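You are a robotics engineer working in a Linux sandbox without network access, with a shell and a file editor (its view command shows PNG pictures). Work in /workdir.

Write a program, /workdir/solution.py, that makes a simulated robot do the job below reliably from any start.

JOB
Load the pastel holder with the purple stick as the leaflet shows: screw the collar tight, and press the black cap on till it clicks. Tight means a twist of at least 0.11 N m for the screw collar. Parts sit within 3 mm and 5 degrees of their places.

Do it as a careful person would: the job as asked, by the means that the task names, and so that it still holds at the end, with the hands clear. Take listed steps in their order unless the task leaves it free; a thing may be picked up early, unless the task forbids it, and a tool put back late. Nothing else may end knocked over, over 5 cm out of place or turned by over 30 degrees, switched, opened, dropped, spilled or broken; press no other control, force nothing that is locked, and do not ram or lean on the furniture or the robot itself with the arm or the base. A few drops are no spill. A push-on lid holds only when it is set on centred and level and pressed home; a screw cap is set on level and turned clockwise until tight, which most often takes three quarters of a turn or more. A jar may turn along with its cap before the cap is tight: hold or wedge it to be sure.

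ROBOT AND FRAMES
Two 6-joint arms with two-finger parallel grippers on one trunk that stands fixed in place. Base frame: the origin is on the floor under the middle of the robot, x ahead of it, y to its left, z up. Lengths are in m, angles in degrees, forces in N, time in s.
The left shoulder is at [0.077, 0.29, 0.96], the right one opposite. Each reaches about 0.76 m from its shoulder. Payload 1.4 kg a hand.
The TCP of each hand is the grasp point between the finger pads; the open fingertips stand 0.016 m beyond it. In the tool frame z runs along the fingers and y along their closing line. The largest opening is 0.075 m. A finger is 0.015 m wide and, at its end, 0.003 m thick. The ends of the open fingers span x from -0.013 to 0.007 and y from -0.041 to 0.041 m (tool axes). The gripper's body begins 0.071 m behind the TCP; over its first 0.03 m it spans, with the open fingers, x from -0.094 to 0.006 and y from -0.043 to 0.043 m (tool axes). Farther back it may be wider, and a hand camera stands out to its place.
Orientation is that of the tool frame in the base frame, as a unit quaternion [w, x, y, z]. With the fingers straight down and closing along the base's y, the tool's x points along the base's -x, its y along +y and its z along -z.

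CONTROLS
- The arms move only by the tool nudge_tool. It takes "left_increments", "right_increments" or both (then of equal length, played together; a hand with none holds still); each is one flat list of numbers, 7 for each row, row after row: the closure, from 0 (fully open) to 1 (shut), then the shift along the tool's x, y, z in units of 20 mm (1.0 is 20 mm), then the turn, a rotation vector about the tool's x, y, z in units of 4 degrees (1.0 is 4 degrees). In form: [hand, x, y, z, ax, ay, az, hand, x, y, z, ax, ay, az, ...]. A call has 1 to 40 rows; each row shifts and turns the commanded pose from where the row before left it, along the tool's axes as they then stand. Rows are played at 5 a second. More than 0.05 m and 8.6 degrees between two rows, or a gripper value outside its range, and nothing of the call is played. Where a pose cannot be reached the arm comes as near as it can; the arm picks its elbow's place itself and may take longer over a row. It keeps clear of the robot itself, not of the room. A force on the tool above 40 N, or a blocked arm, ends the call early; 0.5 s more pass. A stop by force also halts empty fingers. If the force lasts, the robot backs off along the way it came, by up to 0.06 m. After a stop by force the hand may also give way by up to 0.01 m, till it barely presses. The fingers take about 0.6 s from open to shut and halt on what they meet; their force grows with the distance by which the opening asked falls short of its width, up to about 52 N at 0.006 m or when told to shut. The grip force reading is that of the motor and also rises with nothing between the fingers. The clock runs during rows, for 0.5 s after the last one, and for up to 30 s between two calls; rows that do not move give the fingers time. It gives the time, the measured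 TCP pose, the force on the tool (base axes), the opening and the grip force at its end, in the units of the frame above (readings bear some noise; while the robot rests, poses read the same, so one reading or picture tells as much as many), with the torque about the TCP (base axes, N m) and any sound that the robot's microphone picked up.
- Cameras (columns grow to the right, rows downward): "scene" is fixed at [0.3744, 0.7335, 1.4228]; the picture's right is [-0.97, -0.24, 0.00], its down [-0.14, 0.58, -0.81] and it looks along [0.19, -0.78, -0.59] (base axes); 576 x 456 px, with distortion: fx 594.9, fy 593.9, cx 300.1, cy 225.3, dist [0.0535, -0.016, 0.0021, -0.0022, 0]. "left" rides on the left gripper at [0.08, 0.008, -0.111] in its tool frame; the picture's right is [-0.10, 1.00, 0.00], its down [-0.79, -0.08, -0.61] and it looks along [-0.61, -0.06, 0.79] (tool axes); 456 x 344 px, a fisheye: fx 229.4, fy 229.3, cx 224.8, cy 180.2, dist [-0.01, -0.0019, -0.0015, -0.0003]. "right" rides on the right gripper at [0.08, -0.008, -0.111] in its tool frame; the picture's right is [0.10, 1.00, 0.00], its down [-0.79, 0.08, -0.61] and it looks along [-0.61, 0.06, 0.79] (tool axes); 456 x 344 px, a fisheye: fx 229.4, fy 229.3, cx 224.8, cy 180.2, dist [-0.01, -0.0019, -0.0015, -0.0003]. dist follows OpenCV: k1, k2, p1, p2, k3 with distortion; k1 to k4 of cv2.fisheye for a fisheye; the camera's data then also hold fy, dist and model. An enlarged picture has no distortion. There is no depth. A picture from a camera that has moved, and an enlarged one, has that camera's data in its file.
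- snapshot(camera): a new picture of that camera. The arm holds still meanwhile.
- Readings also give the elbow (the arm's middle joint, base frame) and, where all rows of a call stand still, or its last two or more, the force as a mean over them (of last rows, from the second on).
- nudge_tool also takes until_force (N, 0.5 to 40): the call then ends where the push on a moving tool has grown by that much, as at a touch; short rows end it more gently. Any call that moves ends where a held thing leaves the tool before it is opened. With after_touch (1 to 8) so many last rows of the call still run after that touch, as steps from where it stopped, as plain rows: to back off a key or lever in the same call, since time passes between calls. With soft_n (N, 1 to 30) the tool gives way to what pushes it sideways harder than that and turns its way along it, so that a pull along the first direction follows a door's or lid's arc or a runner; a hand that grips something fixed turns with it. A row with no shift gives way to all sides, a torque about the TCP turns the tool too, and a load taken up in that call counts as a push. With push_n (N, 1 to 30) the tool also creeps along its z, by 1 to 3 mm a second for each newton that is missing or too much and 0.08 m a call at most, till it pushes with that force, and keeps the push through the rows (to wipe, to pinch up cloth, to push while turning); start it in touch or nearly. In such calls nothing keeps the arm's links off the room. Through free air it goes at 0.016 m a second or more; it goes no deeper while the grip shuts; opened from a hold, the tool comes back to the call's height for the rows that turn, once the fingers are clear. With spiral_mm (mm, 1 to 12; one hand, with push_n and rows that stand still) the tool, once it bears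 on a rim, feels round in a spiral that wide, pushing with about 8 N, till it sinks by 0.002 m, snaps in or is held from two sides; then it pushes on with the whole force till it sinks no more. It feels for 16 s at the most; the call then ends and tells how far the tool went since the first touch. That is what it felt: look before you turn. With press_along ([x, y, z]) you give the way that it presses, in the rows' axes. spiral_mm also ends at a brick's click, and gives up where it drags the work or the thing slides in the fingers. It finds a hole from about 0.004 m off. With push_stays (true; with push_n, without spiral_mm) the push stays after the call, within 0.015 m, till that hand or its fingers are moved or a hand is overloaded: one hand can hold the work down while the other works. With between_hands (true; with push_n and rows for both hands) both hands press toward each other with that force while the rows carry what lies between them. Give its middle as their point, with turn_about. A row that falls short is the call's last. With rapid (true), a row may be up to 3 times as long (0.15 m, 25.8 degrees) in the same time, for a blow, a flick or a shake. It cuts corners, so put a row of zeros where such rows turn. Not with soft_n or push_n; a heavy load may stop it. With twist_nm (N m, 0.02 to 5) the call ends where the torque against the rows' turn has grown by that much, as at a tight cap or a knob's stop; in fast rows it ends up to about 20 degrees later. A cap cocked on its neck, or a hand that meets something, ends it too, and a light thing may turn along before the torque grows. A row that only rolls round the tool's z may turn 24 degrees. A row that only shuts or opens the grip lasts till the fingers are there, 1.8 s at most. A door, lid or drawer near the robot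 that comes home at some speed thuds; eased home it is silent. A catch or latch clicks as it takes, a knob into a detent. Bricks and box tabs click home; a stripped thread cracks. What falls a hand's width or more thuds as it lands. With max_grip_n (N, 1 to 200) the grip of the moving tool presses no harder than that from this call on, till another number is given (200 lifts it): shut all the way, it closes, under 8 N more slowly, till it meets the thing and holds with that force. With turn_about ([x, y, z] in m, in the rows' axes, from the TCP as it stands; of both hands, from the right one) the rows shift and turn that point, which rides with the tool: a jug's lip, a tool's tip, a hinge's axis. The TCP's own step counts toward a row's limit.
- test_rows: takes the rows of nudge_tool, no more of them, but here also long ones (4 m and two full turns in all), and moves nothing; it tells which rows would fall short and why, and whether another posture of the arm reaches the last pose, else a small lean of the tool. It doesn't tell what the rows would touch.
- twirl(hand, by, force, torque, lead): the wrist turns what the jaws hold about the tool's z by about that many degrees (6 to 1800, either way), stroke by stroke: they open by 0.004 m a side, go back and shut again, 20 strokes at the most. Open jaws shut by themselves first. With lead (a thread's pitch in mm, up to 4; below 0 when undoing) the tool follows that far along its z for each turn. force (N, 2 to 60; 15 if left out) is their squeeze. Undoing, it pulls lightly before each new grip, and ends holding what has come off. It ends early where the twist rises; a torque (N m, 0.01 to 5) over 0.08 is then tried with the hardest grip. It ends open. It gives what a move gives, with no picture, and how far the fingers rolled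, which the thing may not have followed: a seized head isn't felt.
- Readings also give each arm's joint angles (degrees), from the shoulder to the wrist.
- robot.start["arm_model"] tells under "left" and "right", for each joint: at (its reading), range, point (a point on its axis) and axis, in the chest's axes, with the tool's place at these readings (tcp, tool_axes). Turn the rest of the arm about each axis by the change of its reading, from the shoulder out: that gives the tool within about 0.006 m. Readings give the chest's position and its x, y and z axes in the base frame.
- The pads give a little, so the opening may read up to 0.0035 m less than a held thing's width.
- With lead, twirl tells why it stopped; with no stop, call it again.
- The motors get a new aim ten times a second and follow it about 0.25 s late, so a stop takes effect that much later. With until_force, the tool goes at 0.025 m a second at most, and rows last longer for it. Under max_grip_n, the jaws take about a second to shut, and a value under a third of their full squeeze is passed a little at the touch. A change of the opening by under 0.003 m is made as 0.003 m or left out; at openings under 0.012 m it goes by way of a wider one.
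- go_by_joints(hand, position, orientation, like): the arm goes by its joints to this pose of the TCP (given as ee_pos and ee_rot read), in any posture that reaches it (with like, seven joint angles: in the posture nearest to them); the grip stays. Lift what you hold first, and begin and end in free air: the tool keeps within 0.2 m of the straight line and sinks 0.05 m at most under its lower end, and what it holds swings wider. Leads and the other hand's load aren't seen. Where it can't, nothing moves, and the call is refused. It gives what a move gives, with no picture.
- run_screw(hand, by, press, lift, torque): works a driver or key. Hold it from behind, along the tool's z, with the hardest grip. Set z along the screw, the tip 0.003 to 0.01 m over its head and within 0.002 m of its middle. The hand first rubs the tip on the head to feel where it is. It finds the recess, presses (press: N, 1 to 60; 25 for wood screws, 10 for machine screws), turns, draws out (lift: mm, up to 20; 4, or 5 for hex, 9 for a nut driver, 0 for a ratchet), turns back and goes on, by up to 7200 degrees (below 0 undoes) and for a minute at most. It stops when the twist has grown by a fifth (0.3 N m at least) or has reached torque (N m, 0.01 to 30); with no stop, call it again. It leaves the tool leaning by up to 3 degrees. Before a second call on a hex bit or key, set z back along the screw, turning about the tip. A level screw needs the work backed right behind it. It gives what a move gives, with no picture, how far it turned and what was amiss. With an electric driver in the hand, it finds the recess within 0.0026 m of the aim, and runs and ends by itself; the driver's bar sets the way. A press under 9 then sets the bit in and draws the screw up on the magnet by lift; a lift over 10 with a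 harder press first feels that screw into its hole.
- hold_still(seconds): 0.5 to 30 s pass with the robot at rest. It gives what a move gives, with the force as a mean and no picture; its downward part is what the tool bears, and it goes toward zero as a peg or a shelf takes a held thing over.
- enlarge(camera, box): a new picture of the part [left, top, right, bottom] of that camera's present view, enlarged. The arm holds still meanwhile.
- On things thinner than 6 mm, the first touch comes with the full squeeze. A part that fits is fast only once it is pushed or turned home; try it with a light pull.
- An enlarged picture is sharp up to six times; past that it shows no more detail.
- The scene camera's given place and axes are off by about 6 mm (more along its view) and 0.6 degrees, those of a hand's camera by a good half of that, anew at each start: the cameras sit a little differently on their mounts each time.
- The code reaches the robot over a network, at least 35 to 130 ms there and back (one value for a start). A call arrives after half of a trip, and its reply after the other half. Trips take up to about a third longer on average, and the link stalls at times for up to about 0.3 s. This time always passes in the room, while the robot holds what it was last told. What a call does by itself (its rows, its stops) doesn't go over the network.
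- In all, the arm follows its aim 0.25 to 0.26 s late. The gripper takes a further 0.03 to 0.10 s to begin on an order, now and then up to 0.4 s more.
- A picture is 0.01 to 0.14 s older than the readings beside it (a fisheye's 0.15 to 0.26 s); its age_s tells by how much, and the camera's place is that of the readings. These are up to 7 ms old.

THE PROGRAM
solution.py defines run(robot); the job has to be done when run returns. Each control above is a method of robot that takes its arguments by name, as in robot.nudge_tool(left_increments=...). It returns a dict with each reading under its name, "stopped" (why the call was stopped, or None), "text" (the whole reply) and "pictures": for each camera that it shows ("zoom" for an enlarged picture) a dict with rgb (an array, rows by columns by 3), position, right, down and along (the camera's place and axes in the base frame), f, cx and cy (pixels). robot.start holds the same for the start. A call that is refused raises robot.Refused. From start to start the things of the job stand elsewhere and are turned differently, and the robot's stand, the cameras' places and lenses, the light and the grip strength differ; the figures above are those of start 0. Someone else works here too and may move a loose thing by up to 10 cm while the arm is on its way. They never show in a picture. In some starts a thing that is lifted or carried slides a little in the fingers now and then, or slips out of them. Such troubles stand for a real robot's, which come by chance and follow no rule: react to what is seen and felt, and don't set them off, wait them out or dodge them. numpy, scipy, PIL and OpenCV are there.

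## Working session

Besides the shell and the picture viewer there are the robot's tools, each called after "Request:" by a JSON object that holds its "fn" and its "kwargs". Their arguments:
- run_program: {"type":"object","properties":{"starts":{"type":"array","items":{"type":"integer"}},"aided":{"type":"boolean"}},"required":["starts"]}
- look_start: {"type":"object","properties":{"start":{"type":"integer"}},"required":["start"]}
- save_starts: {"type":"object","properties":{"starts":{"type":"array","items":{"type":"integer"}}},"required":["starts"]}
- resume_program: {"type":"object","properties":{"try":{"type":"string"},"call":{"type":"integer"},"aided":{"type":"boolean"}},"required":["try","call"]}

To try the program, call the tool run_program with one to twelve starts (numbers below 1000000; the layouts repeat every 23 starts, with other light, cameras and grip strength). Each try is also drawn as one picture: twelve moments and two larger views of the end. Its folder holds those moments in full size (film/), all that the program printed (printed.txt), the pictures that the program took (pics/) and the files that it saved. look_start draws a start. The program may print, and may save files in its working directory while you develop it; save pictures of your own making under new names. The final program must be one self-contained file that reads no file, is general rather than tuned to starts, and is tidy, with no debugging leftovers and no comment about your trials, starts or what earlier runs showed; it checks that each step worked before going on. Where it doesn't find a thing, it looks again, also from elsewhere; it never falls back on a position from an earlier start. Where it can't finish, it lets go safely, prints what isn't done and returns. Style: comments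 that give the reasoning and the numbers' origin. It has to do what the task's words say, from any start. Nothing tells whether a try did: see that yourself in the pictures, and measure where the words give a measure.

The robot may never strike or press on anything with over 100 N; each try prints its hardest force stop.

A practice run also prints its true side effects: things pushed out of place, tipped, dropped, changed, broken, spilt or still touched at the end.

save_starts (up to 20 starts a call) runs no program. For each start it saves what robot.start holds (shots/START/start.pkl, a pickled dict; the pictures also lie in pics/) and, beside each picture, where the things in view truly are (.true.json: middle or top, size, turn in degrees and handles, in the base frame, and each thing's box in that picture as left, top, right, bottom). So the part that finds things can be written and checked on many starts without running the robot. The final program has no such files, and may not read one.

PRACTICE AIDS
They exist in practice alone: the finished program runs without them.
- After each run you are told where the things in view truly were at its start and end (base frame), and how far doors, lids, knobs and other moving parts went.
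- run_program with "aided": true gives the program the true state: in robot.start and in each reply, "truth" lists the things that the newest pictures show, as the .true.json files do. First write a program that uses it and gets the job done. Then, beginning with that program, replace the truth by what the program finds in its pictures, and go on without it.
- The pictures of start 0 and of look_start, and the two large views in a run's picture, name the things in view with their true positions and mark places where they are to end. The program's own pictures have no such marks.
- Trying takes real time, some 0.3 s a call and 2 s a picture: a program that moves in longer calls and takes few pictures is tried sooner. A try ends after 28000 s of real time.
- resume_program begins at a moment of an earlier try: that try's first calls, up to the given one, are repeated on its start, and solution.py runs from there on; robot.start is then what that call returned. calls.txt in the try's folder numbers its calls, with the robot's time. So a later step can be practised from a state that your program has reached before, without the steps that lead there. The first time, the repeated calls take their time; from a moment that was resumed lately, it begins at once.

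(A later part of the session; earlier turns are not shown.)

```bash
cd /workdir; cat src/c_vision.py src/c_vision2.py
```

```text
# ---------------------------------------------------------------- pictures

class View:
    """One picture, with the best knowledge of where its camera was."""

    def __init__(self, picture):
        self.rgb = np.array(picture['rgb'], np.float32)
        u, _, v = np.linalg.svd(np.array([picture['right'], picture['down'], picture['along']], float).T)
        self.given = pose(u @ v, picture['position'])
        self.T = self.given.copy()
        self.cov = spread(1 * MM, 0.2 * DEG)
        self.focal = np.array([picture['f'], picture.get('fy', picture['f'])], float)
        self.centre = np.array([picture['cx'], picture['cy']], float) - 0.5  # pixels' middles are at halves
        self.model, self.dist = picture.get('model'), picture.get('dist')
        self.size = np.array(self.rgb.shape[1::-1])
        self.smooth = cv2.GaussianBlur(self.rgb, (0, 0), 0.7 if self.model else 1.0)
        self.screens = []

    @property
    def eye(self):
        return self.T[:3, 3]

    def tint(self, gains):
        self.rgb, self.smooth = self.rgb * gains, self.smooth * gains

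    def project(self, points):
        X = (np.asarray(points, float) - self.eye) @ self.T[:3, :3]
        k = self.dist
        if self.model == 'fisheye':
            r = np.hypot(X[..., 0], X[..., 1]) + 1e-12
            t = np.arctan2(r, X[..., 2])
            n = X[..., :2] * (t * np.polyval([k[3], k[2], k[1], k[0], 1], t * t) / r)[..., None]
        else:
            n = X[..., :2] / np.maximum(X[..., 2:], 1e-3)
            if self.model:
                x, y = n[..., 0], n[..., 1]
                r2 = np.minimum(x * x + y * y, 1.0)
                gain = np.polyval([k[4], k[1], k[0], 1], r2)
                n = np.stack([x * gain + 2 * k[2] * x * y + k[3] * (r2 + 2 * x * x),
                              y * gain + k[2] * (r2 + 2 * y * y) + 2 * k[3] * x * y], -1)
        return n * self.focal + self.centre

    def slopes(self, points):
        """Pixels per metre along each base axis, for each point."""
        uv = self.project(points)
        return uv, np.stack([(self.project(points + 1e-5 * e) - uv) / 1e-5 for e in np.eye(3)], -1)

    def inside(self, uv, margin=2):
        return ((uv > margin) & (uv < self.size - 1 - margin)).all(-1)

    def sees(self, points, others=()):
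        seen = self.inside(self.project(points))
        for thing in (*self.screens, *others):
            seen &= ~thing.hides(points, self.eye)
        return seen

    def sample(self, uv, image=None):
        uv = np.asarray(uv, np.float32)
        return cv2.remap(self.smooth if image is None else image, uv[..., 0], uv[..., 1],
                         cv2.INTER_LINEAR, borderMode=cv2.BORDER_REPLICATE)


def chroma(rgb):
    """The logarithms of red and of blue over green; they stay the same in a shadow."""
    return np.log((rgb[..., ::2] + 8) / (rgb[..., 1:2] + 8))


# In a picture without a colour cast. Grey lies at 0.35 on the way from mat to wood, and 0.16 beside it.
MAT = np.array([-0.17, -0.10])
MAT_TO_WOOD = np.array([0.30, -0.13])


def woodiness(rgb):
    """0 for the mat's colour, 1 for the wood's."""
    return (chroma(rgb) - MAT) @ MAT_TO_WOOD / (MAT_TO_WOOD @ MAT_TO_WOOD)


def blueness(rgb):
    """0 for mat, wood and their blends; more for grey, and far more for purple."""
    return (chroma(rgb) - MAT) @ unit(MAT_TO_WOOD[::-1] * [-1, 1])


def grid(xs, ys, z):
    return np.stack(np.meshgrid(xs, ys, [z], indexing='ij'), -1)[:, :, 0]


def white_balance(view):
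    """Gains that give the mat, the greenest wide thing on the table, its usual colour; None if too little shows."""
    points = grid(np.arange(0.25, 0.75, 0.01), np.arange(-0.4, 0.4, 0.01), TABLE_Z).reshape(-1, 3)
    colours = view.sample(view.project(points)[None])[0][view.sees(points)]
    hues = chroma(colours[colours[:, 1] > 70])
    if len(hues) < 300:
        return None
    red, blue = np.exp(MAT - np.median(hues[hues[:, 0] < np.quantile(hues[:, 0], 0.1) + 0.09], 0))
    return np.array([red, 1, blue], np.float32)


def any_step(inner, outer):
    """Strength of any change of colour, as a share of the brightness there."""
    return np.linalg.norm(inner - outer, axis=-1) / (np.linalg.norm(inner + outer, axis=-1) / 2 + 60)


def wood_step(inner, outer):
    """Strength of a change from the board (more red than green) to the mat (more green than red)."""
    return ((inner[..., 0] - inner[..., 1]) - (outer[..., 0] - outer[..., 1])) / 60


def dark_step(inner, outer):
    """Strength of a change from a black finger to anything brighter."""
    return (outer - inner).sum(-1) / 400 * (inner.sum(-1) < 330)


class Outline:
    """Model edges in one view, each with the picture's edge strength across it."""

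    def __init__(self, view, points, tangents, reach, step=any_step, outward=None):
        self.view, self.points = view, points
        uv, slopes = view.slopes(points)
        along = unit(np.einsum('nij,nj->ni', slopes, tangents))
        across = along[:, ::-1] * [1, -1]
        if outward is not None:
            across *= np.sign(np.einsum('ni,nij,nj->n', across, slopes, outward))[:, None]
        self.uv, self.across = uv, across
        self.pull = np.einsum('ni,nij->nj', across, slopes)
        self.offsets = np.arange(-np.ceil(reach), np.ceil(reach) + 0.1, 0.5)
        wide = np.arange(self.offsets[0] - 3, self.offsets[-1] + 3.1, 0.5)
        line = uv[:, None] + wide[:, None] * across[:, None]
        colour = sum(view.sample(line + s * along[:, None]) for s in (-1.5, 0, 1.5)) / 3
        self.strength = np.maximum(step(colour[:, 4:-8], colour[:, 8:-4]), 0) * view.inside(line[:, 6:-6])
        if step is wood_step:
            inner, outer = colour[:, :-12], colour[:, 12:]
            self.strength *= (woodiness(inner) > 0.5) & (woodiness(outer) < 0.33) & (outer.sum(-1) > 90)
        g = self.strength
        self.peaks = np.zeros(g.shape, bool)
        self.peaks[:, 1:-1] = (g[:, 1:-1] > g[:, :-2]) & (g[:, 1:-1] >= g[:, 2:]) & (g[:, 1:-1] > 0.025)

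    def match(self, expected, sigma):
        """For each point the likeliest edge near its expected offset: (offset, weight)."""
        merit = self.peaks * np.minimum(self.strength / 0.12, 1) ** 0.7 * (1 + np.minimum(self.strength, 1))
        merit = merit / (1 + ((self.offsets - expected[:, None]) / sigma) ** 2) ** 2
        rows, best = np.arange(len(merit)), np.clip(merit.argmax(1), 1, merit.shape[1] - 2)
        a, b, c = (self.strength[rows, best + k] for k in (-1, 0, 1))
        fine = np.clip(0.5 * (a - c) / np.minimum(a - 2 * b + c, -1e-9), -0.5, 0.5)
        return self.offsets[best] + 0.5 * fine, np.minimum(merit[rows, best], 1)

    def rates(self, about):
        """Pixels across each edge per unit of a twist about that point."""
        return np.hstack([self.pull, np.cross(self.points - about, self.pull)])


def solve_edges(outlines, rates, residual0, prior_info, sigmas, noise=0.7):
    """The step x that lays the outlines on the pictures' edges; rates give pixels per unit of x.

    Returns the step, the information that the edges gave and each outline's share of matches.
    """
    x = np.zeros(len(residual0))
    for sigma in sigmas:
        info, pull, shares = np.zeros_like(prior_info), np.zeros(len(x)), []
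        for outline, J in zip(outlines, rates):
            offset, weight = outline.match(J @ x, sigma)
            scale = weight / max(noise, sigma / 2) ** 2
            info += J.T @ (J * scale[:, None])
            pull += J.T @ (scale * offset)
            shares.append(weight)
        x = np.linalg.solve(info + prior_info, pull - prior_info @ residual0)
    return x, info, shares


def board_edges(board, eye):
    """The board's outline against the mat: the foot of the sides that face the eye, else the top."""
    points, outward = [], []
    local_eye = apply(inverse(board), eye)
    for out in ([1, 0, 0], [-1, 0, 0], [0, 1, 0], [0, -1, 0]):
        out = np.array(out, float)
        middle, run = out * np.r_[BOARD_HALF, 0], np.abs(np.cross(out, UP)) * np.r_[BOARD_HALF, 0]
        if (local_eye - middle) @ out > 0:
            middle[2] = TABLE_Z - BOARD_Z
        count = int(norm(run) / (4 * MM))
        points.append(middle + np.linspace(-0.97, 0.97, count)[:, None] * run)
        outward.append(np.tile(out, (count, 1)))
    outward = np.vstack(outward) @ board[:3, :3].T
    return apply(board, np.vstack(points)), np.cross(outward, UP), outward


def finger_edges(T, opening):
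    """The fingers' outlines as their own camera sees them (mm, measured from its pictures)."""
    lines = [((7, 1.9, 12), (7, 5.4, -8), (0, 1, 0), 14), ((7, 6.7, -14), (7, 17.7, -40), (0, 1, 0), 14),
             ((7, 0.3, 13.2), (7, 1.3, 13.2), (0, 0, 1), 4), ((-11.5, 0, 11), (-33.2, 0, -20), (0, -1, 0), 14)]
    points, tangents, outward = [], [], []
    for side in (1, -1):
        for a, b, out, count in lines:
            a, b = (np.array([p[0] * MM, side * (p[1] * MM + opening / 2), p[2] * MM]) for p in (a, b))
            points.append(np.linspace(a, b, count))
            tangents.append(np.tile(unit(b - a), (count, 1)))
            outward.append(np.tile(np.multiply(out, [1, side, 1]), (count, 1)))
    return apply(T, np.vstack(points)), np.vstack(tangents) @ T[:3, :3].T, np.vstack(outward) @ T[:3, :3].T


def locate_camera(view, edges, step, reaches, things=(), screened=True):
    """Corrects view.T so that the known edges fit. Returns (information, number of matches)."""
    prior, prior_info = view.T.copy(), np.linalg.inv(view.cov)
    for reach in reaches:
        points, tangents, outward = edges(view.eye)
        seen = view.sees(points, things) if screened else view.inside(view.project(points))
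        if seen.sum() < 10:
            return np.zeros((6, 6)), 0
        outline = Outline(view, points[seen], tangents[seen], reach, step, outward[seen])
        x, info, weights = solve_edges([outline], [-outline.rates(view.eye)], twist_between(prior, view.T),
                                       prior_info, np.geomspace(reach, max(reach / 4, 1), 5))
        view.T = twisted(view.T, x)
    return info, int((weights[0] > 0.3).sum())


def shown_edges(view, thing, others):
    """The points on the thing's edges that this view shows, with their tangents."""
    points, tangents = thing.shape.edges(apply(inverse(thing.T), view.eye))
    points, tangents = apply(thing.T, points), tangents @ thing.T[:3, :3].T
    seen = view.sees(points, (thing, *(t for t in others if t is not thing)))
    return points[seen], tangents[seen]


class EdgeMaps:
    """A view's edge strength in eight directions, at a given grain (m a pixel), to slide outlines over."""

    def __init__(self, view, point, reach, grain=0.4 * MM):
        self.view = view
        self.scale = min(norm(point - view.eye) / view.focal[0] / grain, 1.0)
        self.reach = int(reach / norm(point - view.eye) * view.focal[0] * self.scale) + 1
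        small = cv2.GaussianBlur(cv2.resize(view.rgb, None, fx=self.scale, fy=self.scale,
                                            interpolation=cv2.INTER_AREA), (0, 0), 0.7)
        gx, gy = (cv2.Sobel(small, -1, *d) / 4 / (np.linalg.norm(small, axis=2, keepdims=True) + 60)
                  for d in ((1, 0), (0, 1)))
        g = [np.linalg.norm(np.cos(a) * gx + np.sin(a) * gy, axis=2) for a in np.arange(8) * np.pi / 8]
        self.maps = []
        for k in range(8):
            edge = np.maximum(g[k] - g[k - 4] - 0.01, 0).astype(np.float32)
            edge = cv2.GaussianBlur(edge / (edge + 0.06), (0, 0), 0.8)
            self.maps.append(np.pad(edge - cv2.blur(edge, (15, 15)), self.reach + 1))

    def scores(self, points, tangents):
        """The mean strength under these edges for each shift within reach."""
        uv, slopes = self.view.slopes(points)
        along = np.einsum('nij,nj->ni', slopes, tangents)
        kinds = np.round(np.arctan2(along[:, 0], -along[:, 1]) / (np.pi / 8)).astype(int) % 8
        side = 2 * self.reach + 1
        total = np.zeros((side, side), np.float32)
        for (u, v), k in zip(np.floor((uv + 0.5) * self.scale).astype(int), kinds):
            total += self.maps[k][v + 1:v + 1 + side, u + 1:u + 1 + side]
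        return total / max(len(points), 30)

    def best(self, points, tangents):
        """The best score and its shift in the view's pixels; of like scores the nearer wins."""
        steps = np.arange(-self.reach, self.reach + 1)
        scores = self.scores(points, tangents) * (1 - 0.2 * (steps ** 2 + steps[:, None] ** 2) / self.reach ** 2)
        v, u = np.unravel_index(scores.argmax(), scores.shape)
        return float(scores[v, u]), steps[[u, v]] / self.scale


def fit_things(views, things, cov, reach, others=()):
    """Moves the things (and, within their covariance, the cameras) till their edges fit in all views.

    cov is that of all the things' twists. They are first slid as a whole within reach (m).
    Returns for each thing its share of matched edge points.
    """
    movers = [*things, *views]
    priors = [m.T.copy() for m in movers]
    prior_info = np.linalg.inv(block_diag(cov, *[v.cov for v in views]))

    def sightings():
        for j, view in enumerate(views):
            for i, thing in enumerate(things):
                points, tangents = shown_edges(view, thing, (*things, *others))
                if len(points) >= 12:
                    yield i, j, points, tangents

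    def spread_out(i, j, rates):
        J = np.zeros((len(rates(views[j].eye)), len(movers), 6))
        J[:, i], J[:, len(things) + j] = rates(things[i].at), -rates(views[j].eye)
        return J.reshape(len(J), -1)

    def take(step):
        for m, twist in zip(movers, step.reshape(-1, 6)):
            m.T = twisted(m.T, twist)

    if reach:
        maps = [EdgeMaps(view, things[0].at, reach) for view in views]
        info, pull = prior_info.copy(), np.zeros(len(prior_info))
        for i, j, points, tangents in sightings():
            score, shift = maps[j].best(points, tangents)
            middle, slopes = points.mean(0), views[j].slopes(points.mean(0))[1]
            J = spread_out(i, j, lambda about: np.hstack([slopes, np.cross(middle - about, slopes)]))
            weight = (maps[j].scale * score / 0.3) ** 2
            info, pull = info + weight * J.T @ J, pull + weight * J.T @ shift
        take(np.linalg.solve(info, pull))
    for near in (1.5 * MM, 1.0 * MM, 0.7 * MM, 0.5 * MM, 0.4 * MM):
        seen = list(sightings())
        if not seen:
            return np.zeros(len(things))
        outlines, rates, owners = [], [], [i for i, *_ in seen]
        for k, (i, j, points, tangents) in enumerate(seen):
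            pixels = max(near * views[j].focal[0] / norm(things[i].at - views[j].eye), 2.0)
            outlines.append(Outline(views[j], points, tangents, pixels))
            # Blur and light change a thing's apparent size by about 1 %, which must not be taken for depth.
            swell = 0.01 * (outlines[-1].pull * (points - things[i].at)).sum(1)
            rates.append(np.hstack([spread_out(i, j, outlines[-1].rates), np.outer(swell, np.eye(len(seen))[k])]))
        wide = max(outline.offsets[-1] for outline in outlines)
        residual = np.concatenate([*(twist_between(p, m.T) for p, m in zip(priors, movers)), np.zeros(len(seen))])
        step, _, weights = solve_edges(outlines, rates, residual, block_diag(prior_info, np.eye(len(seen))),
                                       np.geomspace(wide / 1.5, max(wide / 4, 1.2), 5), noise=1.5)
        take(step[:len(prior_info)])
    return np.array([np.concatenate([[0.0]] + [w for w, i in zip(weights, owners) if i == k]).mean()
                     for k in range(len(things))])
# ---------------------------------------------------------------- finding things

CELL = 3 * MM
TABLE_X, TABLE_Y = np.arange(0.15, 0.95, CELL), np.arange(-0.65, 0.65, CELL)


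def lay_pattern(plan, pattern, height):
    """Lays the pattern (a function of x and y about its middle) over a plan of the table.

    Returns the best score (1 at most) and the pattern's pose.
    """
    around = grid(*[np.arange(-0.27, 0.27 + CELL / 2, CELL)] * 2, 0)
    best = -np.inf, None
    for yaw in np.radians(np.arange(-30, 31, 1.0)):
        weights = pattern(*np.moveaxis(around @ rot(yaw * UP), -1, 0)[:2])
        scores = cv2.filter2D(np.float32(plan), -1, np.float32(weights / np.abs(weights).sum()))
        i, k = np.unravel_index(scores.argmax(), scores.shape)
        if scores[i, k] > best[0]:
            best = scores[i, k], pose(rot(yaw * UP), [TABLE_X[i], TABLE_Y[k], height])
    return best


def find_board(view):
    """The board, by its colour: wood inside its outline, mat around it."""
    def pattern(x, y):
        out = np.maximum(np.abs(x) - BOARD_HALF[0], np.abs(y) - BOARD_HALF[1])
        return (out < 0) * np.where(out > -0.02, 1.0, 0.3) - ((out > 0) & (out < 0.02))

    cells = grid(TABLE_X, TABLE_Y, BOARD_Z)
    uv = view.project(cells)
    seen = view.sees(cells.reshape(-1, 3)).reshape(cells.shape[:2]) & (cells[..., 0] > 0.28)  # the floor is wood too
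    return lay_pattern(np.clip(4 * woodiness(view.sample(uv)) - 1.6, -1, 1) * seen, pattern, BOARD_Z)


def plan_of(views, measure, height, things, region):
    """The mean of a measure of the pictures over the table's cells, at that height; near views count more.

    Only sight lines that pass the height and meet the table within the region count.
    """
    cells = grid(TABLE_X, TABLE_Y, height)
    where = region(cells)
    points = cells[where]
    total, count = np.zeros(where.shape), np.full(where.shape, 0.4)
    for view in views:
        rays = points - view.eye
        seen = view.sees(points, things) & region(points + rays * (TABLE_Z - height) / rays[:, 2:])
        weight = seen * 0.3 / np.linalg.norm(rays, axis=1)
        total[where] += weight * view.sample(view.project(cells), np.float32(measure(view.smooth)))[where]
        count[where] += weight
    return total / count


def find_border(views, board, things, measure, near, far):
    """A line 0.42 m long, between these distances behind the board's middle, across which the measure rises."""
    def region(points):
        x, y, _ = np.moveaxis(apply(inverse(board), points), -1, 0)
        return (x > near) & (x < far) & (np.abs(y) < 0.35)

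    plan = plan_of(views, lambda rgb: np.clip(measure(rgb), -1, 1), TABLE_Z, things, region)
    return lay_pattern(plan, lambda x, y: np.sign(x) * (np.abs(x) < 0.015) * (np.abs(y) < 0.21), TABLE_Z)


def paper(rgb):
    return blueness(rgb) / 0.06 - 1


def mat(rgb):
    return np.minimum((0.3 - woodiness(rgb)) / 0.15, (0.13 - blueness(rgb)) / 0.04)


def likeness(shape, rgb):
    """How much each pixel looks like the part, from 0 to 1."""
    blue, light = blueness(rgb), rgb.mean(-1)
    if shape is STICK:
        return np.clip((blue - 0.3) / 0.2, 0, 1) * (woodiness(rgb) > -0.4)
    grey = np.clip(blue / 0.15, 0, 1) * (blue < 0.4)
    if shape is CAP:
        return np.clip((100 - light) / 40, 0, 1) * (0.5 + 0.5 * grey)
    # Metal has sharp lights and dark holes, unlike the smudges on the mat.
    contrast = cv2.morphologyEx(light, cv2.MORPH_GRADIENT, np.ones((9, 9))) / 100
    return grey * np.clip(contrast, 0.3, 1)


def blobs(views, shape, things, region):
    """Places, the likeliest first, where the views agree on a spot that looks like the part."""
    height = BOARD_Z + 0.012
    plan = np.float32(plan_of(views, lambda rgb: likeness(shape, rgb), height, things, region))
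    scores = cv2.GaussianBlur(plan, (0, 0), 0.005 / CELL) - cv2.GaussianBlur(plan, (0, 0), 0.03 / CELL)
    peaks = np.argwhere((scores == cv2.dilate(scores, np.ones((15, 15)))) & (scores > 0.08))
    return sorted(((scores[i, k], np.array([TABLE_X[i], TABLE_Y[k], height])) for i, k in peaks), key=lambda b: -b[0])


# Ways in which a part may stand or lie: upright, upside down, level, and tipped over the board's edge.
ATTITUDES = [(0.0, UP), (0.0, -UP)] + [(tip, np.cos(slant) * UP + np.sin(slant) * level(heading))
                                        for tip, slant, count in ((0, 90, 24), (1, 76, 24), (1, 104, 24),
                                                                  (1, 20, 8), (1, 160, 8))
                                        for slant in [slant * DEG] for heading in np.arange(count) * 2 * np.pi / count]


def resting(shape, point, axis, floor):
    """The part with that axis, its lowest point on the floor."""
    part = standing(shape, flat(point), axis)
    return part.moved(pose(np.eye(3), (floor - part.skin[:, 2].min()) * UP))


def evidence(views, part, others):
    """How many more of the part's edge points meet edges in the pictures than would by chance, and their share."""
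    weights = [np.zeros(1)]
    for view in views:
        points, tangents = shown_edges(view, part, others)
        if len(points) >= 12:
            pixels = max(0.4 * MM * view.focal[0] / norm(part.at - view.eye), 1.5)
            weights.append(Outline(view, points, tangents, 2 * pixels).match(np.zeros(len(points)), pixels)[1])
    weights = np.concatenate(weights)
    return (weights - 0.35).sum(), weights.mean()


def recognise(views, shapes, point, reach, floors, others):
    """The part and pose near the point that explain the pictures best: (evidence, share, part)."""
    ball = point + 0.04 * (np.array(list(np.ndindex(5, 5, 3))) / [2, 2, 4] - [1, 1, 0])
    for view in views:  # only what can hide the place need be tried
        view.screens = [s for s in (*view.screens, *others) if s.hides(ball, view.eye).any()]
    maps = [EdgeMaps(view, point, reach, 0.9 * MM) for view in views]
    guesses = []
    for shape in shapes:
        for tipped, axis in ATTITUDES:
            if len(floors) > 1 or not tipped:
                part = resting(shape, point, axis, np.mean(floors))
                score, info, pull = 0.0, np.diag([1e-3, 1e-3, 0.05]) / MM ** 2, np.zeros(3)
                for view, edge_maps in zip(views, maps):
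                    points, tangents = shown_edges(view, part, ())
                    if len(points) >= 12:
                        strength, shift = edge_maps.best(points, tangents)
                        J = view.slopes(points.mean(0))[1] * edge_maps.scale
                        score += (strength - 0.06) * len(points)
                        info, pull = info + J.T @ J, pull + J.T @ shift * edge_maps.scale
                guesses.append((score * (1 - 0.05 * tipped), shape, part.at + np.linalg.solve(info, pull), axis))
    guesses = sorted(guesses, key=lambda guess: -guess[0])[:5]
    # An end that is open looks much like one that is shut: the best guess is also tried end for end.
    guesses.append((*guesses[0][:3], -guesses[0][3]))
    found, cameras = [], [view.T for view in views]
    for _, shape, at, axis in guesses:
        part = standing(shape, at, axis)
        for _ in range(2):
            fit_things(views, [part], spread(3 * MM, 8 * DEG), 0.003)
        found.append((*evidence(views, part, ()), part, [view.T for view in views]))
        for view, T in zip(views, cameras):
            view.T = T
    *best, cameras = max(found, key=lambda f: f[0])
    for view, T in zip(views, cameras):
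        view.T = T
    return best


def slit_vote(view, collet):
    """The collet's slits are dark lines in its upper half only; its gleams run along both halves."""
    turns = azimuth(apply(inverse(collet.T), view.eye)) + np.radians(np.arange(-66, 67, 3))
    valleys = []
    for half in (1, -1):
        points = apply(collet.T, [[COLLET.radius * level(a) + half * h * MM * UP for h in range(5, 12)] for a in turns])
        light = np.log(view.sample(view.project(points)).mean(-1) + 15)
        seen = view.sees(points.reshape(-1, 3)).reshape(light.shape).all(1)
        depth = np.median(np.minimum(light[:-8], light[8:]) - light[4:-4], 1)
        valleys.append(np.where(seen[:-8] & seen[8:], np.maximum(depth, 0), np.nan))
    difference = np.nan_to_num(valleys[0] - valleys[1])
    return (difference.max() + difference.min()) / 0.3  # a slit is about 0.6 deep, all else under 0.1


def bore_vote(view, cap):
    """Seen from within 60 degrees of its axis, the cap's bore has under 0.04 of its wall's
    brightness, its top over 0.2.
    """
    end = np.sign((view.eye - cap.at) @ cap.axis)
    ring = np.array([level(a) for a in np.radians(range(0, 360, 10))])
    face = apply(cap.T, np.vstack([r * CAP.radius * ring for r in (0.2, 0.4, 0.6)]) + end * CAP.half * UP)
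    wall = apply(cap.T, np.vstack([CAP.radius * ring + h * CAP.half * UP for h in (-0.6, -0.2, 0.2, 0.6)]))
    face, wall = face[view.sees(face)], wall[view.sees(wall, [cap])]
    if end * unit(view.eye - cap.end(end)) @ cap.axis < 0.5 or len(face) < 70 or len(wall) < 15:
        return 0.0
    face, wall = (view.sample(view.project(points)[None]).mean(-1) for points in (face, wall))
    return end * np.log((np.quantile(face, 0.1) + 0.5) / (0.09 * np.median(wall))) / 0.6


def upright_vote(views, part):
    """Over 1 if the pictures show that the part has its ends as supposed, under -1 if the other way round."""
    vote = {COLLET: slit_vote, CAP: bore_vote}.get(part.shape)
    return sum(vote(view, part) for view in views) if vote else np.inf


def settle(views, part, reach):
    """Fits the part once more. If it stands or lies flat, the mat or the board gives its height."""
    upright, lying = abs(part.axis[2]) > np.cos(6 * DEG), abs(part.axis[2]) < np.sin(4 * DEG)
    axis = np.sign(part.axis[2]) * UP if upright else unit(flat(part.axis))
    rest = min((resting(part.shape, part.at, axis, floor) for floor in (TABLE_Z, BOARD_Z)),
               key=lambda rest: norm(rest.at - part.at))
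    cov = spread([4 * MM, 4 * MM, 1 * MM], 2 * DEG)
    if (upright or lying) and norm(rest.at - part.at) < 4.5 * MM:
        part.T, cov = rest.T, spread([4 * MM, 4 * MM, 0.1 * MM], [0.1 * DEG, 0.1 * DEG, 3 * DEG])
    return fit_things(views, [part], cov, reach)[0]
```

```bash
cd /workdir; cat src/e_plan.py src/f_room.py
```

```text
# ---------------------------------------------------------------- planning

# How high on each part it may be held (m from its middle). The first height keeps the fingers clear
# of what the part goes into; the others serve to fetch it out of a tight place.
HOLD_HEIGHTS = {COLLET: (0.008, -0.006), STICK: (0.016, -0.016), COLLAR: (-0.002, -0.010), CAP: (0.004, 0.012, -0.012)}
PAD = 0.008       # the part's axis passes this far beyond the TCP, half way to the fingertips
SPARE = 0.018     # the fingers come with this much more opening than the part is wide
LEANS = np.radians(np.arange(-135, 136, 7.5))
SPINS = np.radians(np.arange(0, 360, 10))


def grasp_pose(height, lean, spin):
    """The tool in the part's frame."""
    return pose(tool_axes(spin, lean), height * UP) @ pose(np.eye(3), -PAD * UP)


# A row of grasps is one way to hold the part; along it the hand goes round the part's axis.
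GRASPS = {shape: np.array([[grasp_pose(height, lean, spin) for spin in SPINS] for height in heights for lean in LEANS])
          for shape, heights in HOLD_HEIGHTS.items()}


def way_out(T):
    """The way off a part: between back along the fingers and straight up."""
    return unit(1.5 * UP - T[..., :3, 2])


def pose_costs(arm, poses, opening, obstacles, ways, least=2 * MM):
    """The cost of each tool pose, by the arm's strain and the hand's clearance there and on its ways out."""
    costs = np.zeros(len(poses))
    stations = [poses.copy() for _ in range(3)]
    for station, distance in zip(stations, (0, 0.02, 0.04)):
        station[:, :3, 3] += distance * ways
        costs = np.maximum(costs, arm.strain(station))
    solids = hand_solids(opening)
    tips, rest = solids[:2], solids[2:]
    for station, share in zip(stations, (1, 0, 0)):
        for group, needed, ample in ((rest, 6 * MM, 16 * MM), (tips, least, least + 4 * MM)):
            costs[costs > 1] = np.inf
            live = np.isfinite(costs)
            if live.any():
                gaps = clearance(station[live], group, obstacles)
                costs[live] += np.where(gaps < needed, np.inf, share * 0.3 * np.maximum(ample - gaps, 0) / (ample - needed))
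    return costs


def grasp_costs(arm, part, obstacles, rows, upward=False):
    """The cost of each grasp on the part where it is; only these rows are tried."""
    poses = (part.T @ GRASPS[part.shape][rows]).reshape(-1, 4, 4)
    ways = UP if upward else way_out(poses)
    costs = pose_costs(arm, poses, 2 * part.shape.radius + SPARE, obstacles, ways)
    # A tilted closing line drags the part along its support; a steady wrist is easier on the eye.
    costs += (poses[:, 2, 1] / np.sin(35 * DEG)) ** 2 + 0.1 * (1 - poses[:, :3, 1] @ np.cross(UP, unit(flat(part.at - arm.base))))
    table = np.full(GRASPS[part.shape].shape[:2], np.inf)
    table[rows] = costs.reshape(-1, len(SPINS))
    return table


def route(arm, goal, solids, obstacles, unknown):
    """Joint angles on a clear way to the goal: both ends are raised by the shoulder as far as needed.

    unknown is the space in which things may stand unseen; the way keeps out of it where it can.
    """
    start, end = arm.read_joints(), arm.joints_for(goal)
    if end is None:
        raise Trouble(f'the {arm.hand} arm cannot reach {goal[:3, 3].round(3)}')
    back = np.eye(6)[1] * np.sign(arm.forward(start)[1][2, 1])
    pace = np.array([3.5, 3.5, 4, 6, 6, 7]) * DEG
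    best = None
    for first, second in sorted(np.ndindex(5, 5), key=sum):
        corners = [start, start + back * first * 7 * DEG, end + back * second * 7 * DEG, end]
        path = [q for a, b in zip(corners, corners[1:])
                for q in np.linspace(a, b, 1 + int(np.ceil(np.abs((b - a) / pace).max())))[1:]]
        fine = np.array([start, *path])
        fine = np.stack([fine[:-1], (fine[:-1] + fine[1:]) / 2], 1).reshape(-1, 6)
        poses = np.array([twisted(arm.forward(q)[0], arm.error(q, arm.sense)) for q in (*fine, end)])
        shortfall, count = 0.0, np.arange(len(poses))
        for group, margin in (([unknown], 0.005), (obstacles, 0.025)):
            # The arm strays by up to 2 cm under way; near its ends the way may be as tight as they are.
            gaps = clearance(poses, solids, group)
            wanted = np.minimum(margin, np.minimum(gaps[0] + 0.002 * count, gaps[-1] + 0.002 * count[::-1]))
            shortfall += max((wanted - gaps).max(), 0)
        if best is None or shortfall < best[0] - 0.002:
            best = shortfall, path, gaps.min() - min(gaps[0], gaps[-1], 0.008)
        if shortfall < 0.001:
            break
    if best[2] < -0.001:
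        raise Trouble(f'the {arm.hand} arm finds no clear way to {goal[:3, 3].round(3)}')
    return best[1] or [end]


def viewpoint(arm, point, obstacles, unknown, heading, distance, dip):
    """A tool pose whose camera sees the point from about this heading, distance and dip, well clear of all."""
    poses, costs = [], []
    for turn in np.radians(np.arange(-90, 91, 15)):
        for further in (0, 0.03, 0.06, 0.1):
            for steeper in np.radians([-20, -10, 0, 10, 20]):
                for above in np.radians([10, 25]):  # how far above the picture's middle, clear of the fingers
                    sight = np.cos(dip + steeper) * level(heading + turn) - np.sin(dip + steeper) * UP
                    R = tool_axes(heading + turn, 52 * DEG - (dip + steeper) + above)
                    poses.append(pose(R, point - (distance + further) * sight - R @ arm.rig.mounts[arm.hand][:3, 3]))
                    costs.append(abs(turn) + 8 * further + abs(steeper) + 0.3 * above)
    poses = np.array(poses)
    costs = np.array(costs) + np.where(arm.strain(poses) < 0.8, arm.strain(poses), np.inf)
    order = [i for i in np.argsort(costs) if np.isfinite(costs[i])]
    for i in order:
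        eye = apply(poses[i], arm.rig.mounts[arm.hand][:3, 3])
        if (clearance(poses[i:i + 1], hand_solids(OPEN), obstacles)[0] > 0.03
                and clearance(poses[i:i + 1], hand_solids(OPEN), [unknown])[0] > 0.015
                and not any(o.hides(point[None], eye)[0] for o in obstacles if o.gap(point) > 0.012)):
            return poses[i]
    return None


# ---------------------------------------------------------------- the table and what is on it

PARTS = (COLLET, STICK, COLLAR, CAP)  # in the leaflet's order
# The height of each part's middle over the barrel's: the cup is 16 mm deep, the collet's floor 3 mm
# thick, the collar's shoulder comes down on the collet and the cap on the collar's shoulder.
SEATS = {BARREL: 0.0, COLLET: 0.0505, STICK: 0.067, COLLAR: 0.060, CAP: 0.0865}
# The collar rests three turns of 1.5 mm higher before it is screwed down, the cap 1 mm before it clicks.
RESTS = {**SEATS, COLLAR: SEATS[COLLAR] + 0.0045, CAP: SEATS[CAP] + 0.001}
# Each hand's views of its half of the table: a point (from the board's middle), heading, distance and dip.
SURVEY = [((-0.04, 0.12), 0, 0.30, 62), ((0.03, 0.03), -40, 0.30, 45), ((0.04, 0.14), 15, 0.26, 38)]
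LITTER = box((-200, 130), (-400, 400), (-8, 55))  # where loose parts may be, as high as the stick
EXACT = spread(0.01 * MM, 0.001 * DEG)


class Room:
    """What is known of the things on the table, and the ways to find it out."""

    def __init__(self, robot):
        self.rig = Rig(robot)
        self.arms = self.rig.arms
        self.leaflet = self.edge = None  # the poses of the leaflet's foot and of the table's near edge
        self.loose = {}                  # the parts that lie about, where they were last seen
        self.doubtful = set()            # those of them whose ends could not be told apart
        self.seated = {BARREL: 0.0}      # the parts in the holder, with their heights
        self.held = {}                   # for an arm, its part in the tool frame

    def other(self, arm):
        return self.arms['left' if arm.hand == 'right' else 'right']

    def on_axis(self, shape, height):
        return standing(shape, apply(self.rig.board, SOCKET + (BARREL.half + height) * UP))

    def stack(self):
        return {shape: self.on_axis(shape, height) for shape, height in self.seated.items()}

    def fixtures(self):
        board = self.rig.board
        return ([Thing(shape, board) for shape in (BOARD, BLOCK, RACK)] + [Thing(LEAFLET, self.leaflet)]
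                + [standing(STICK, p) for p in apply(board, RACK_STICKS)])

    def around(self, but=None):
        """All that stands around the holder; the board comes first."""
        return self.fixtures() + [part for shape, part in self.loose.items() if shape is not but]

    def things(self, but=None):
        return self.around(but) + list(self.stack().values())

    def floors(self, point, margin):
        """The heights, of the board's and the mat's, that are found within the margin of the point."""
        out = (np.abs(apply(inverse(self.rig.board), point)[:2]) - BOARD_HALF).max()
        return [z for z, there in ((BOARD_Z, out < margin), (TABLE_Z, out >= -margin)) if there]

    # ------------------------------------------------------------ getting about

    def travel(self, arm, goal):
        load = hand_solids(max(arm.opening, OPEN * (1 - arm.closure))) + ([self.held[arm]] if arm in self.held else [])
        arm.follow(route(arm, goal, load, self.things() + self.other(arm).solids(), Thing(LITTER, self.rig.board)))

    def park(self, arm):
        """Draws the hand back, out of the other's way and out of the scene camera's sight of the board."""
        goal = pose(tool_axes(-0.4 * arm.side, 10 * DEG), arm.base + [0.21, -0.09 * arm.side, 0.09])
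        if norm(arm.tool()[:3, 3] - goal[:3, 3]) > 0.03:
            self.travel(arm, goal)

    def peer(self, arm, point, heading, distance, dip):
        """Sends the empty hand to where its camera sees the point; False if there is no such place."""
        obstacles = self.things() + self.other(arm).solids()
        spot = viewpoint(arm, point, obstacles, Thing(LITTER, self.rig.board), heading, distance, dip)
        if spot is not None:
            arm.closure = 0.0
            self.travel(arm, spot)
        return spot is not None

    def orient(self, camera):
        """A picture in which the board's outline corrects what is known of the camera's and its arm's errors."""
        view = self.rig.look(camera)
        self.rig.calibrate(view, self.things()[1:] + [part.moved(a.tool()) for a, part in self.held.items()])
        return view

    # ------------------------------------------------------------ finding

    def locate_board(self):
        """Finds the board roughly. From then on all places are reckoned from it."""
        for camera in ('scene', 'scene', 'left', 'right'):
            score, board = find_board(self.rig.look(camera))
            if score > 0.45:
                self.rig.board = board
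                self.leaflet = shifted(board, BOARD_HALF[0] * board[:3, 0])  # till it is seen, as near as it can be
                return
            for arm in self.arms.values():  # a hand may be in the way
                arm.rise(0.03)
        raise Trouble('the loading board is not to be seen')

    def track_board(self):
        """The board is loose, and takes along what is on it."""
        shift = self.rig.board_shift(self.things()[1:])
        if shift is None:
            score, board = find_board(self.rig.look('scene'))
            far = norm(board[:3, 3] - self.rig.board[:3, 3]) > 0.01
            shift = board @ inverse(self.rig.board) if score > 0.45 and far else np.eye(4)
        corners = Thing(BOARD, self.rig.board).skin
        if np.abs(apply(shift, corners) - corners).max() > 2 * MM:
            self.loose = {shape: part.moved(shift) if BOARD_Z in self.floors(part.at, 0) else part
                          for shape, part in self.loose.items()}
            self.rig.board = shift @ self.rig.board

    def survey(self):
        """Pictures of the table from six places and from the scene camera."""
        views = []
        for arm in self.arms.values():
            self.park(self.other(arm))
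            for (x, y), heading, distance, dip in SURVEY:
                point = apply(self.rig.board, [x, y * arm.side, 0])
                if self.peer(arm, point, heading * arm.side * DEG, distance, dip * DEG):
                    if not arm.mounted:
                        self.rig.calibrate_mount(arm.hand)
                    views.append(self.orient(arm.hand))
        self.park(arm)
        views.append(self.orient('scene'))
        if self.edge is None:
            things = [t for t in self.things()[1:] if t.shape is not LEAFLET]
            score, foot = find_border(views, self.rig.board, things, paper, 0.09, 0.3)
            self.leaflet = foot if score > 0.3 else self.leaflet
            self.edge = find_border(views, self.rig.board, things, mat, -0.3, -0.115)[1]
        return views

    def on_table(self, points, width):
        """Which points lie between the table's edge and the leaflet, within that width beside the board's middle."""
        beyond = apply(inverse(self.leaflet), points)
        return ((np.abs(apply(inverse(self.rig.board), points)[..., 1]) < width)
                & (apply(inverse(self.edge), points)[..., 0] > 0.005)
                & ((beyond[..., 0] < -0.004) | ((np.abs(beyond[..., 1]) > 0.24) & (beyond[..., 0] < 0.1))))

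    def search(self, width):
        """Surveys the table and inspects each spot that looks like a part whose place is not known."""
        views = self.survey()
        fixed = self.fixtures()[1:] + list(self.stack().values())
        for kind in ((STICK,), (CAP,), (COLLAR, COLLET)):
            spots = [spot for _, spot in blobs(views, kind[0], fixed, lambda points: self.on_table(points, width))[:8]]
            for shape in kind:
                if shape in self.loose and not any(norm(flat(spot - self.loose[shape].at)) < 0.03 for spot in spots):
                    del self.loose[shape]
            for spot in spots:
                missing = [shape for shape in kind if shape not in self.loose and shape not in self.seated]
                if missing and not any(part.gap(spot) < 0.012 for part in self.loose.values()):
                    self.inspect(missing, spot)

    def glance(self, arm, point, heading, dip):
        """An enlarged picture of the point from about that heading, in a list; empty if the arm cannot get there."""
        self.park(self.other(arm))
        if not self.peer(arm, point, heading, 0.21, dip):
            return []
        self.orient(arm.hand)
        return [self.rig.look_at(arm.hand, point, 0.11)]

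    def inspect(self, shapes, point):
        """Looks closely at the spot from two sides, and notes which of these parts is there, and how."""
        arm = min(self.arms.values(), key=lambda a: norm(point - a.base))
        views = [view for turn in (35, -35)
                 for view in self.glance(arm, point, azimuth(point - arm.base) + turn * arm.side * DEG, 50 * DEG)]
        if not views:
            return
        strength, share, part = recognise(views, shapes, point, 0.028, self.floors(point, 0.035), self.things())
        if strength < 25 or share < 0.48:
            return
        vote = upright_vote(views, part)
        for arm in (arm, self.other(arm)):
            if abs(vote) < 1:  # the cap's ends are told along its axis, the collet's across it
                away = flat(part.axis) if part.shape is CAP else np.cross(UP, part.axis)
                more = self.glance(arm, part.at, azimuth(away * np.sign(away @ (part.at - arm.base))), 40 * DEG)
                for view in more:
                    view.screens += self.things()
                    vote += upright_vote([view], self.refit(view, part))
        part = standing(part.shape, part.at, part.axis * (-1 if vote < -0.5 else 1))
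        settle(views, part, 0.003)
        self.loose[part.shape] = part
        self.doubtful = self.doubtful - {part.shape} | ({part.shape} if abs(vote) < 0.5 else set())

    @staticmethod
    def refit(view, part):
        """The part as this view has it."""
        seen = Thing(part.shape, part.T)
        view.cov = EXACT
        settle([view], seen, 0.01)
        return seen

    def find(self, shape):
        """Where the part lies; the search goes wider each time."""
        for width in (0.36, 0.45, 0.55):
            if shape not in self.loose:
                self.search(width)
        if shape not in self.loose:
            raise Trouble(f'the {shape.name} is nowhere to be seen')
        return self.loose[shape]

    def confirm(self, arm, part):
        """The part as the hand over it sees it; None if it is no longer there."""
        view = self.rig.look_at(arm.hand, part.at, 0.075)
        view.screens += self.things(part.shape)
        if len(shown_edges(view, part, ())[0]) < 50:
            return part
        seen = self.refit(view, part)
        return seen if evidence([view], seen, ())[1] > 0.45 else None

    # ------------------------------------------------------------ measuring at the holder

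    def watch(self, arm, point, heading):
        """Sends the other hand to look at the point across this heading."""
        helper = self.other(arm)
        if not self.peer(helper, point, heading - helper.side * 90 * DEG, 0.22, 25 * DEG):
            raise Trouble('no second view of the holder can be had')
        self.orient(helper.hand)

    def measure(self, arm, stack, part, cov):
        """Fits the holder and one more part to both hands' pictures, placed as this arm has them.

        Returns the share of the part's edges that were met.
        """
        low, high = stack[BARREL].end(1) - 0.025 * UP, part.end(1)
        views = [self.rig.look_at(a.hand, (low + high) / 2, high[2] - low[2] + 0.025) for a in (arm, self.other(arm))]
        views[0].cov = EXACT
        views[1].cov = views[1].cov + spread(2 * MM, 0.3 * DEG)
        # The parts stray together with the barrel's foot, and each a little within its play.
        foot = stack[BARREL].end(-1)
        ride = np.vstack([np.block([[np.eye(3), np.cross(np.eye(3), t.at - foot).T], [np.zeros((3, 3)), np.eye(3)]])
                          for t in stack.values()])
        play = [spread(0.3 * MM, (1.5 if shape is STICK else 0.5) * DEG) for shape in stack]
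        stack_cov = ride @ spread(3 * MM, 1.0 * DEG) @ ride.T + block_diag(*play)
        return fit_things(views, [part, *stack.values()], block_diag(cov, stack_cov), 0.01)[0]

    def gauge(self, arm, stack):
        """Measures the held part, and the holder's parts under it."""
        tool = arm.tool()
        part = self.held[arm].moved(tool)
        R = block_diag(tool[:3, :3], tool[:3, :3])
        in_hand = R @ spread([2 * MM, 0.7 * MM, 2 * MM], [1 * DEG, 4 * DEG, 1 * DEG]) @ R.T
        self.measure(arm, stack, part, in_hand)
        self.held[arm] = part.moved(inverse(tool))

    def seat_of(self, shape):
        """The part as it sits on the holder and its height over the barrel; (None, None) if it is not there."""
        stack = {s: thing for s, thing in self.stack().items() if s is not shape}
        part = self.on_axis(shape, self.seated.get(shape, RESTS[shape]))
        arms = sorted(self.arms.values(), key=lambda a: norm(a.tool()[:3, 3] - part.at))
        for arm in arms:
            lens = self.rig.lens(arm.hand)
            if norm(lens.eye - part.at) > 0.28 or not lens.sees(np.array([part.end(-1), part.end(1)])).all():
                self.peer(arm, part.at, -arm.side * 45 * DEG, 0.22, 25 * DEG)
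                self.orient(arm.hand)
        share = self.measure(arms[0], stack, part, spread(3 * MM, 3 * DEG))
        height = (part.at - stack[BARREL].at) @ stack[BARREL].axis
        return (part, height) if share > 0.4 and height > SEATS[shape] - 3 * MM else (None, None)
```

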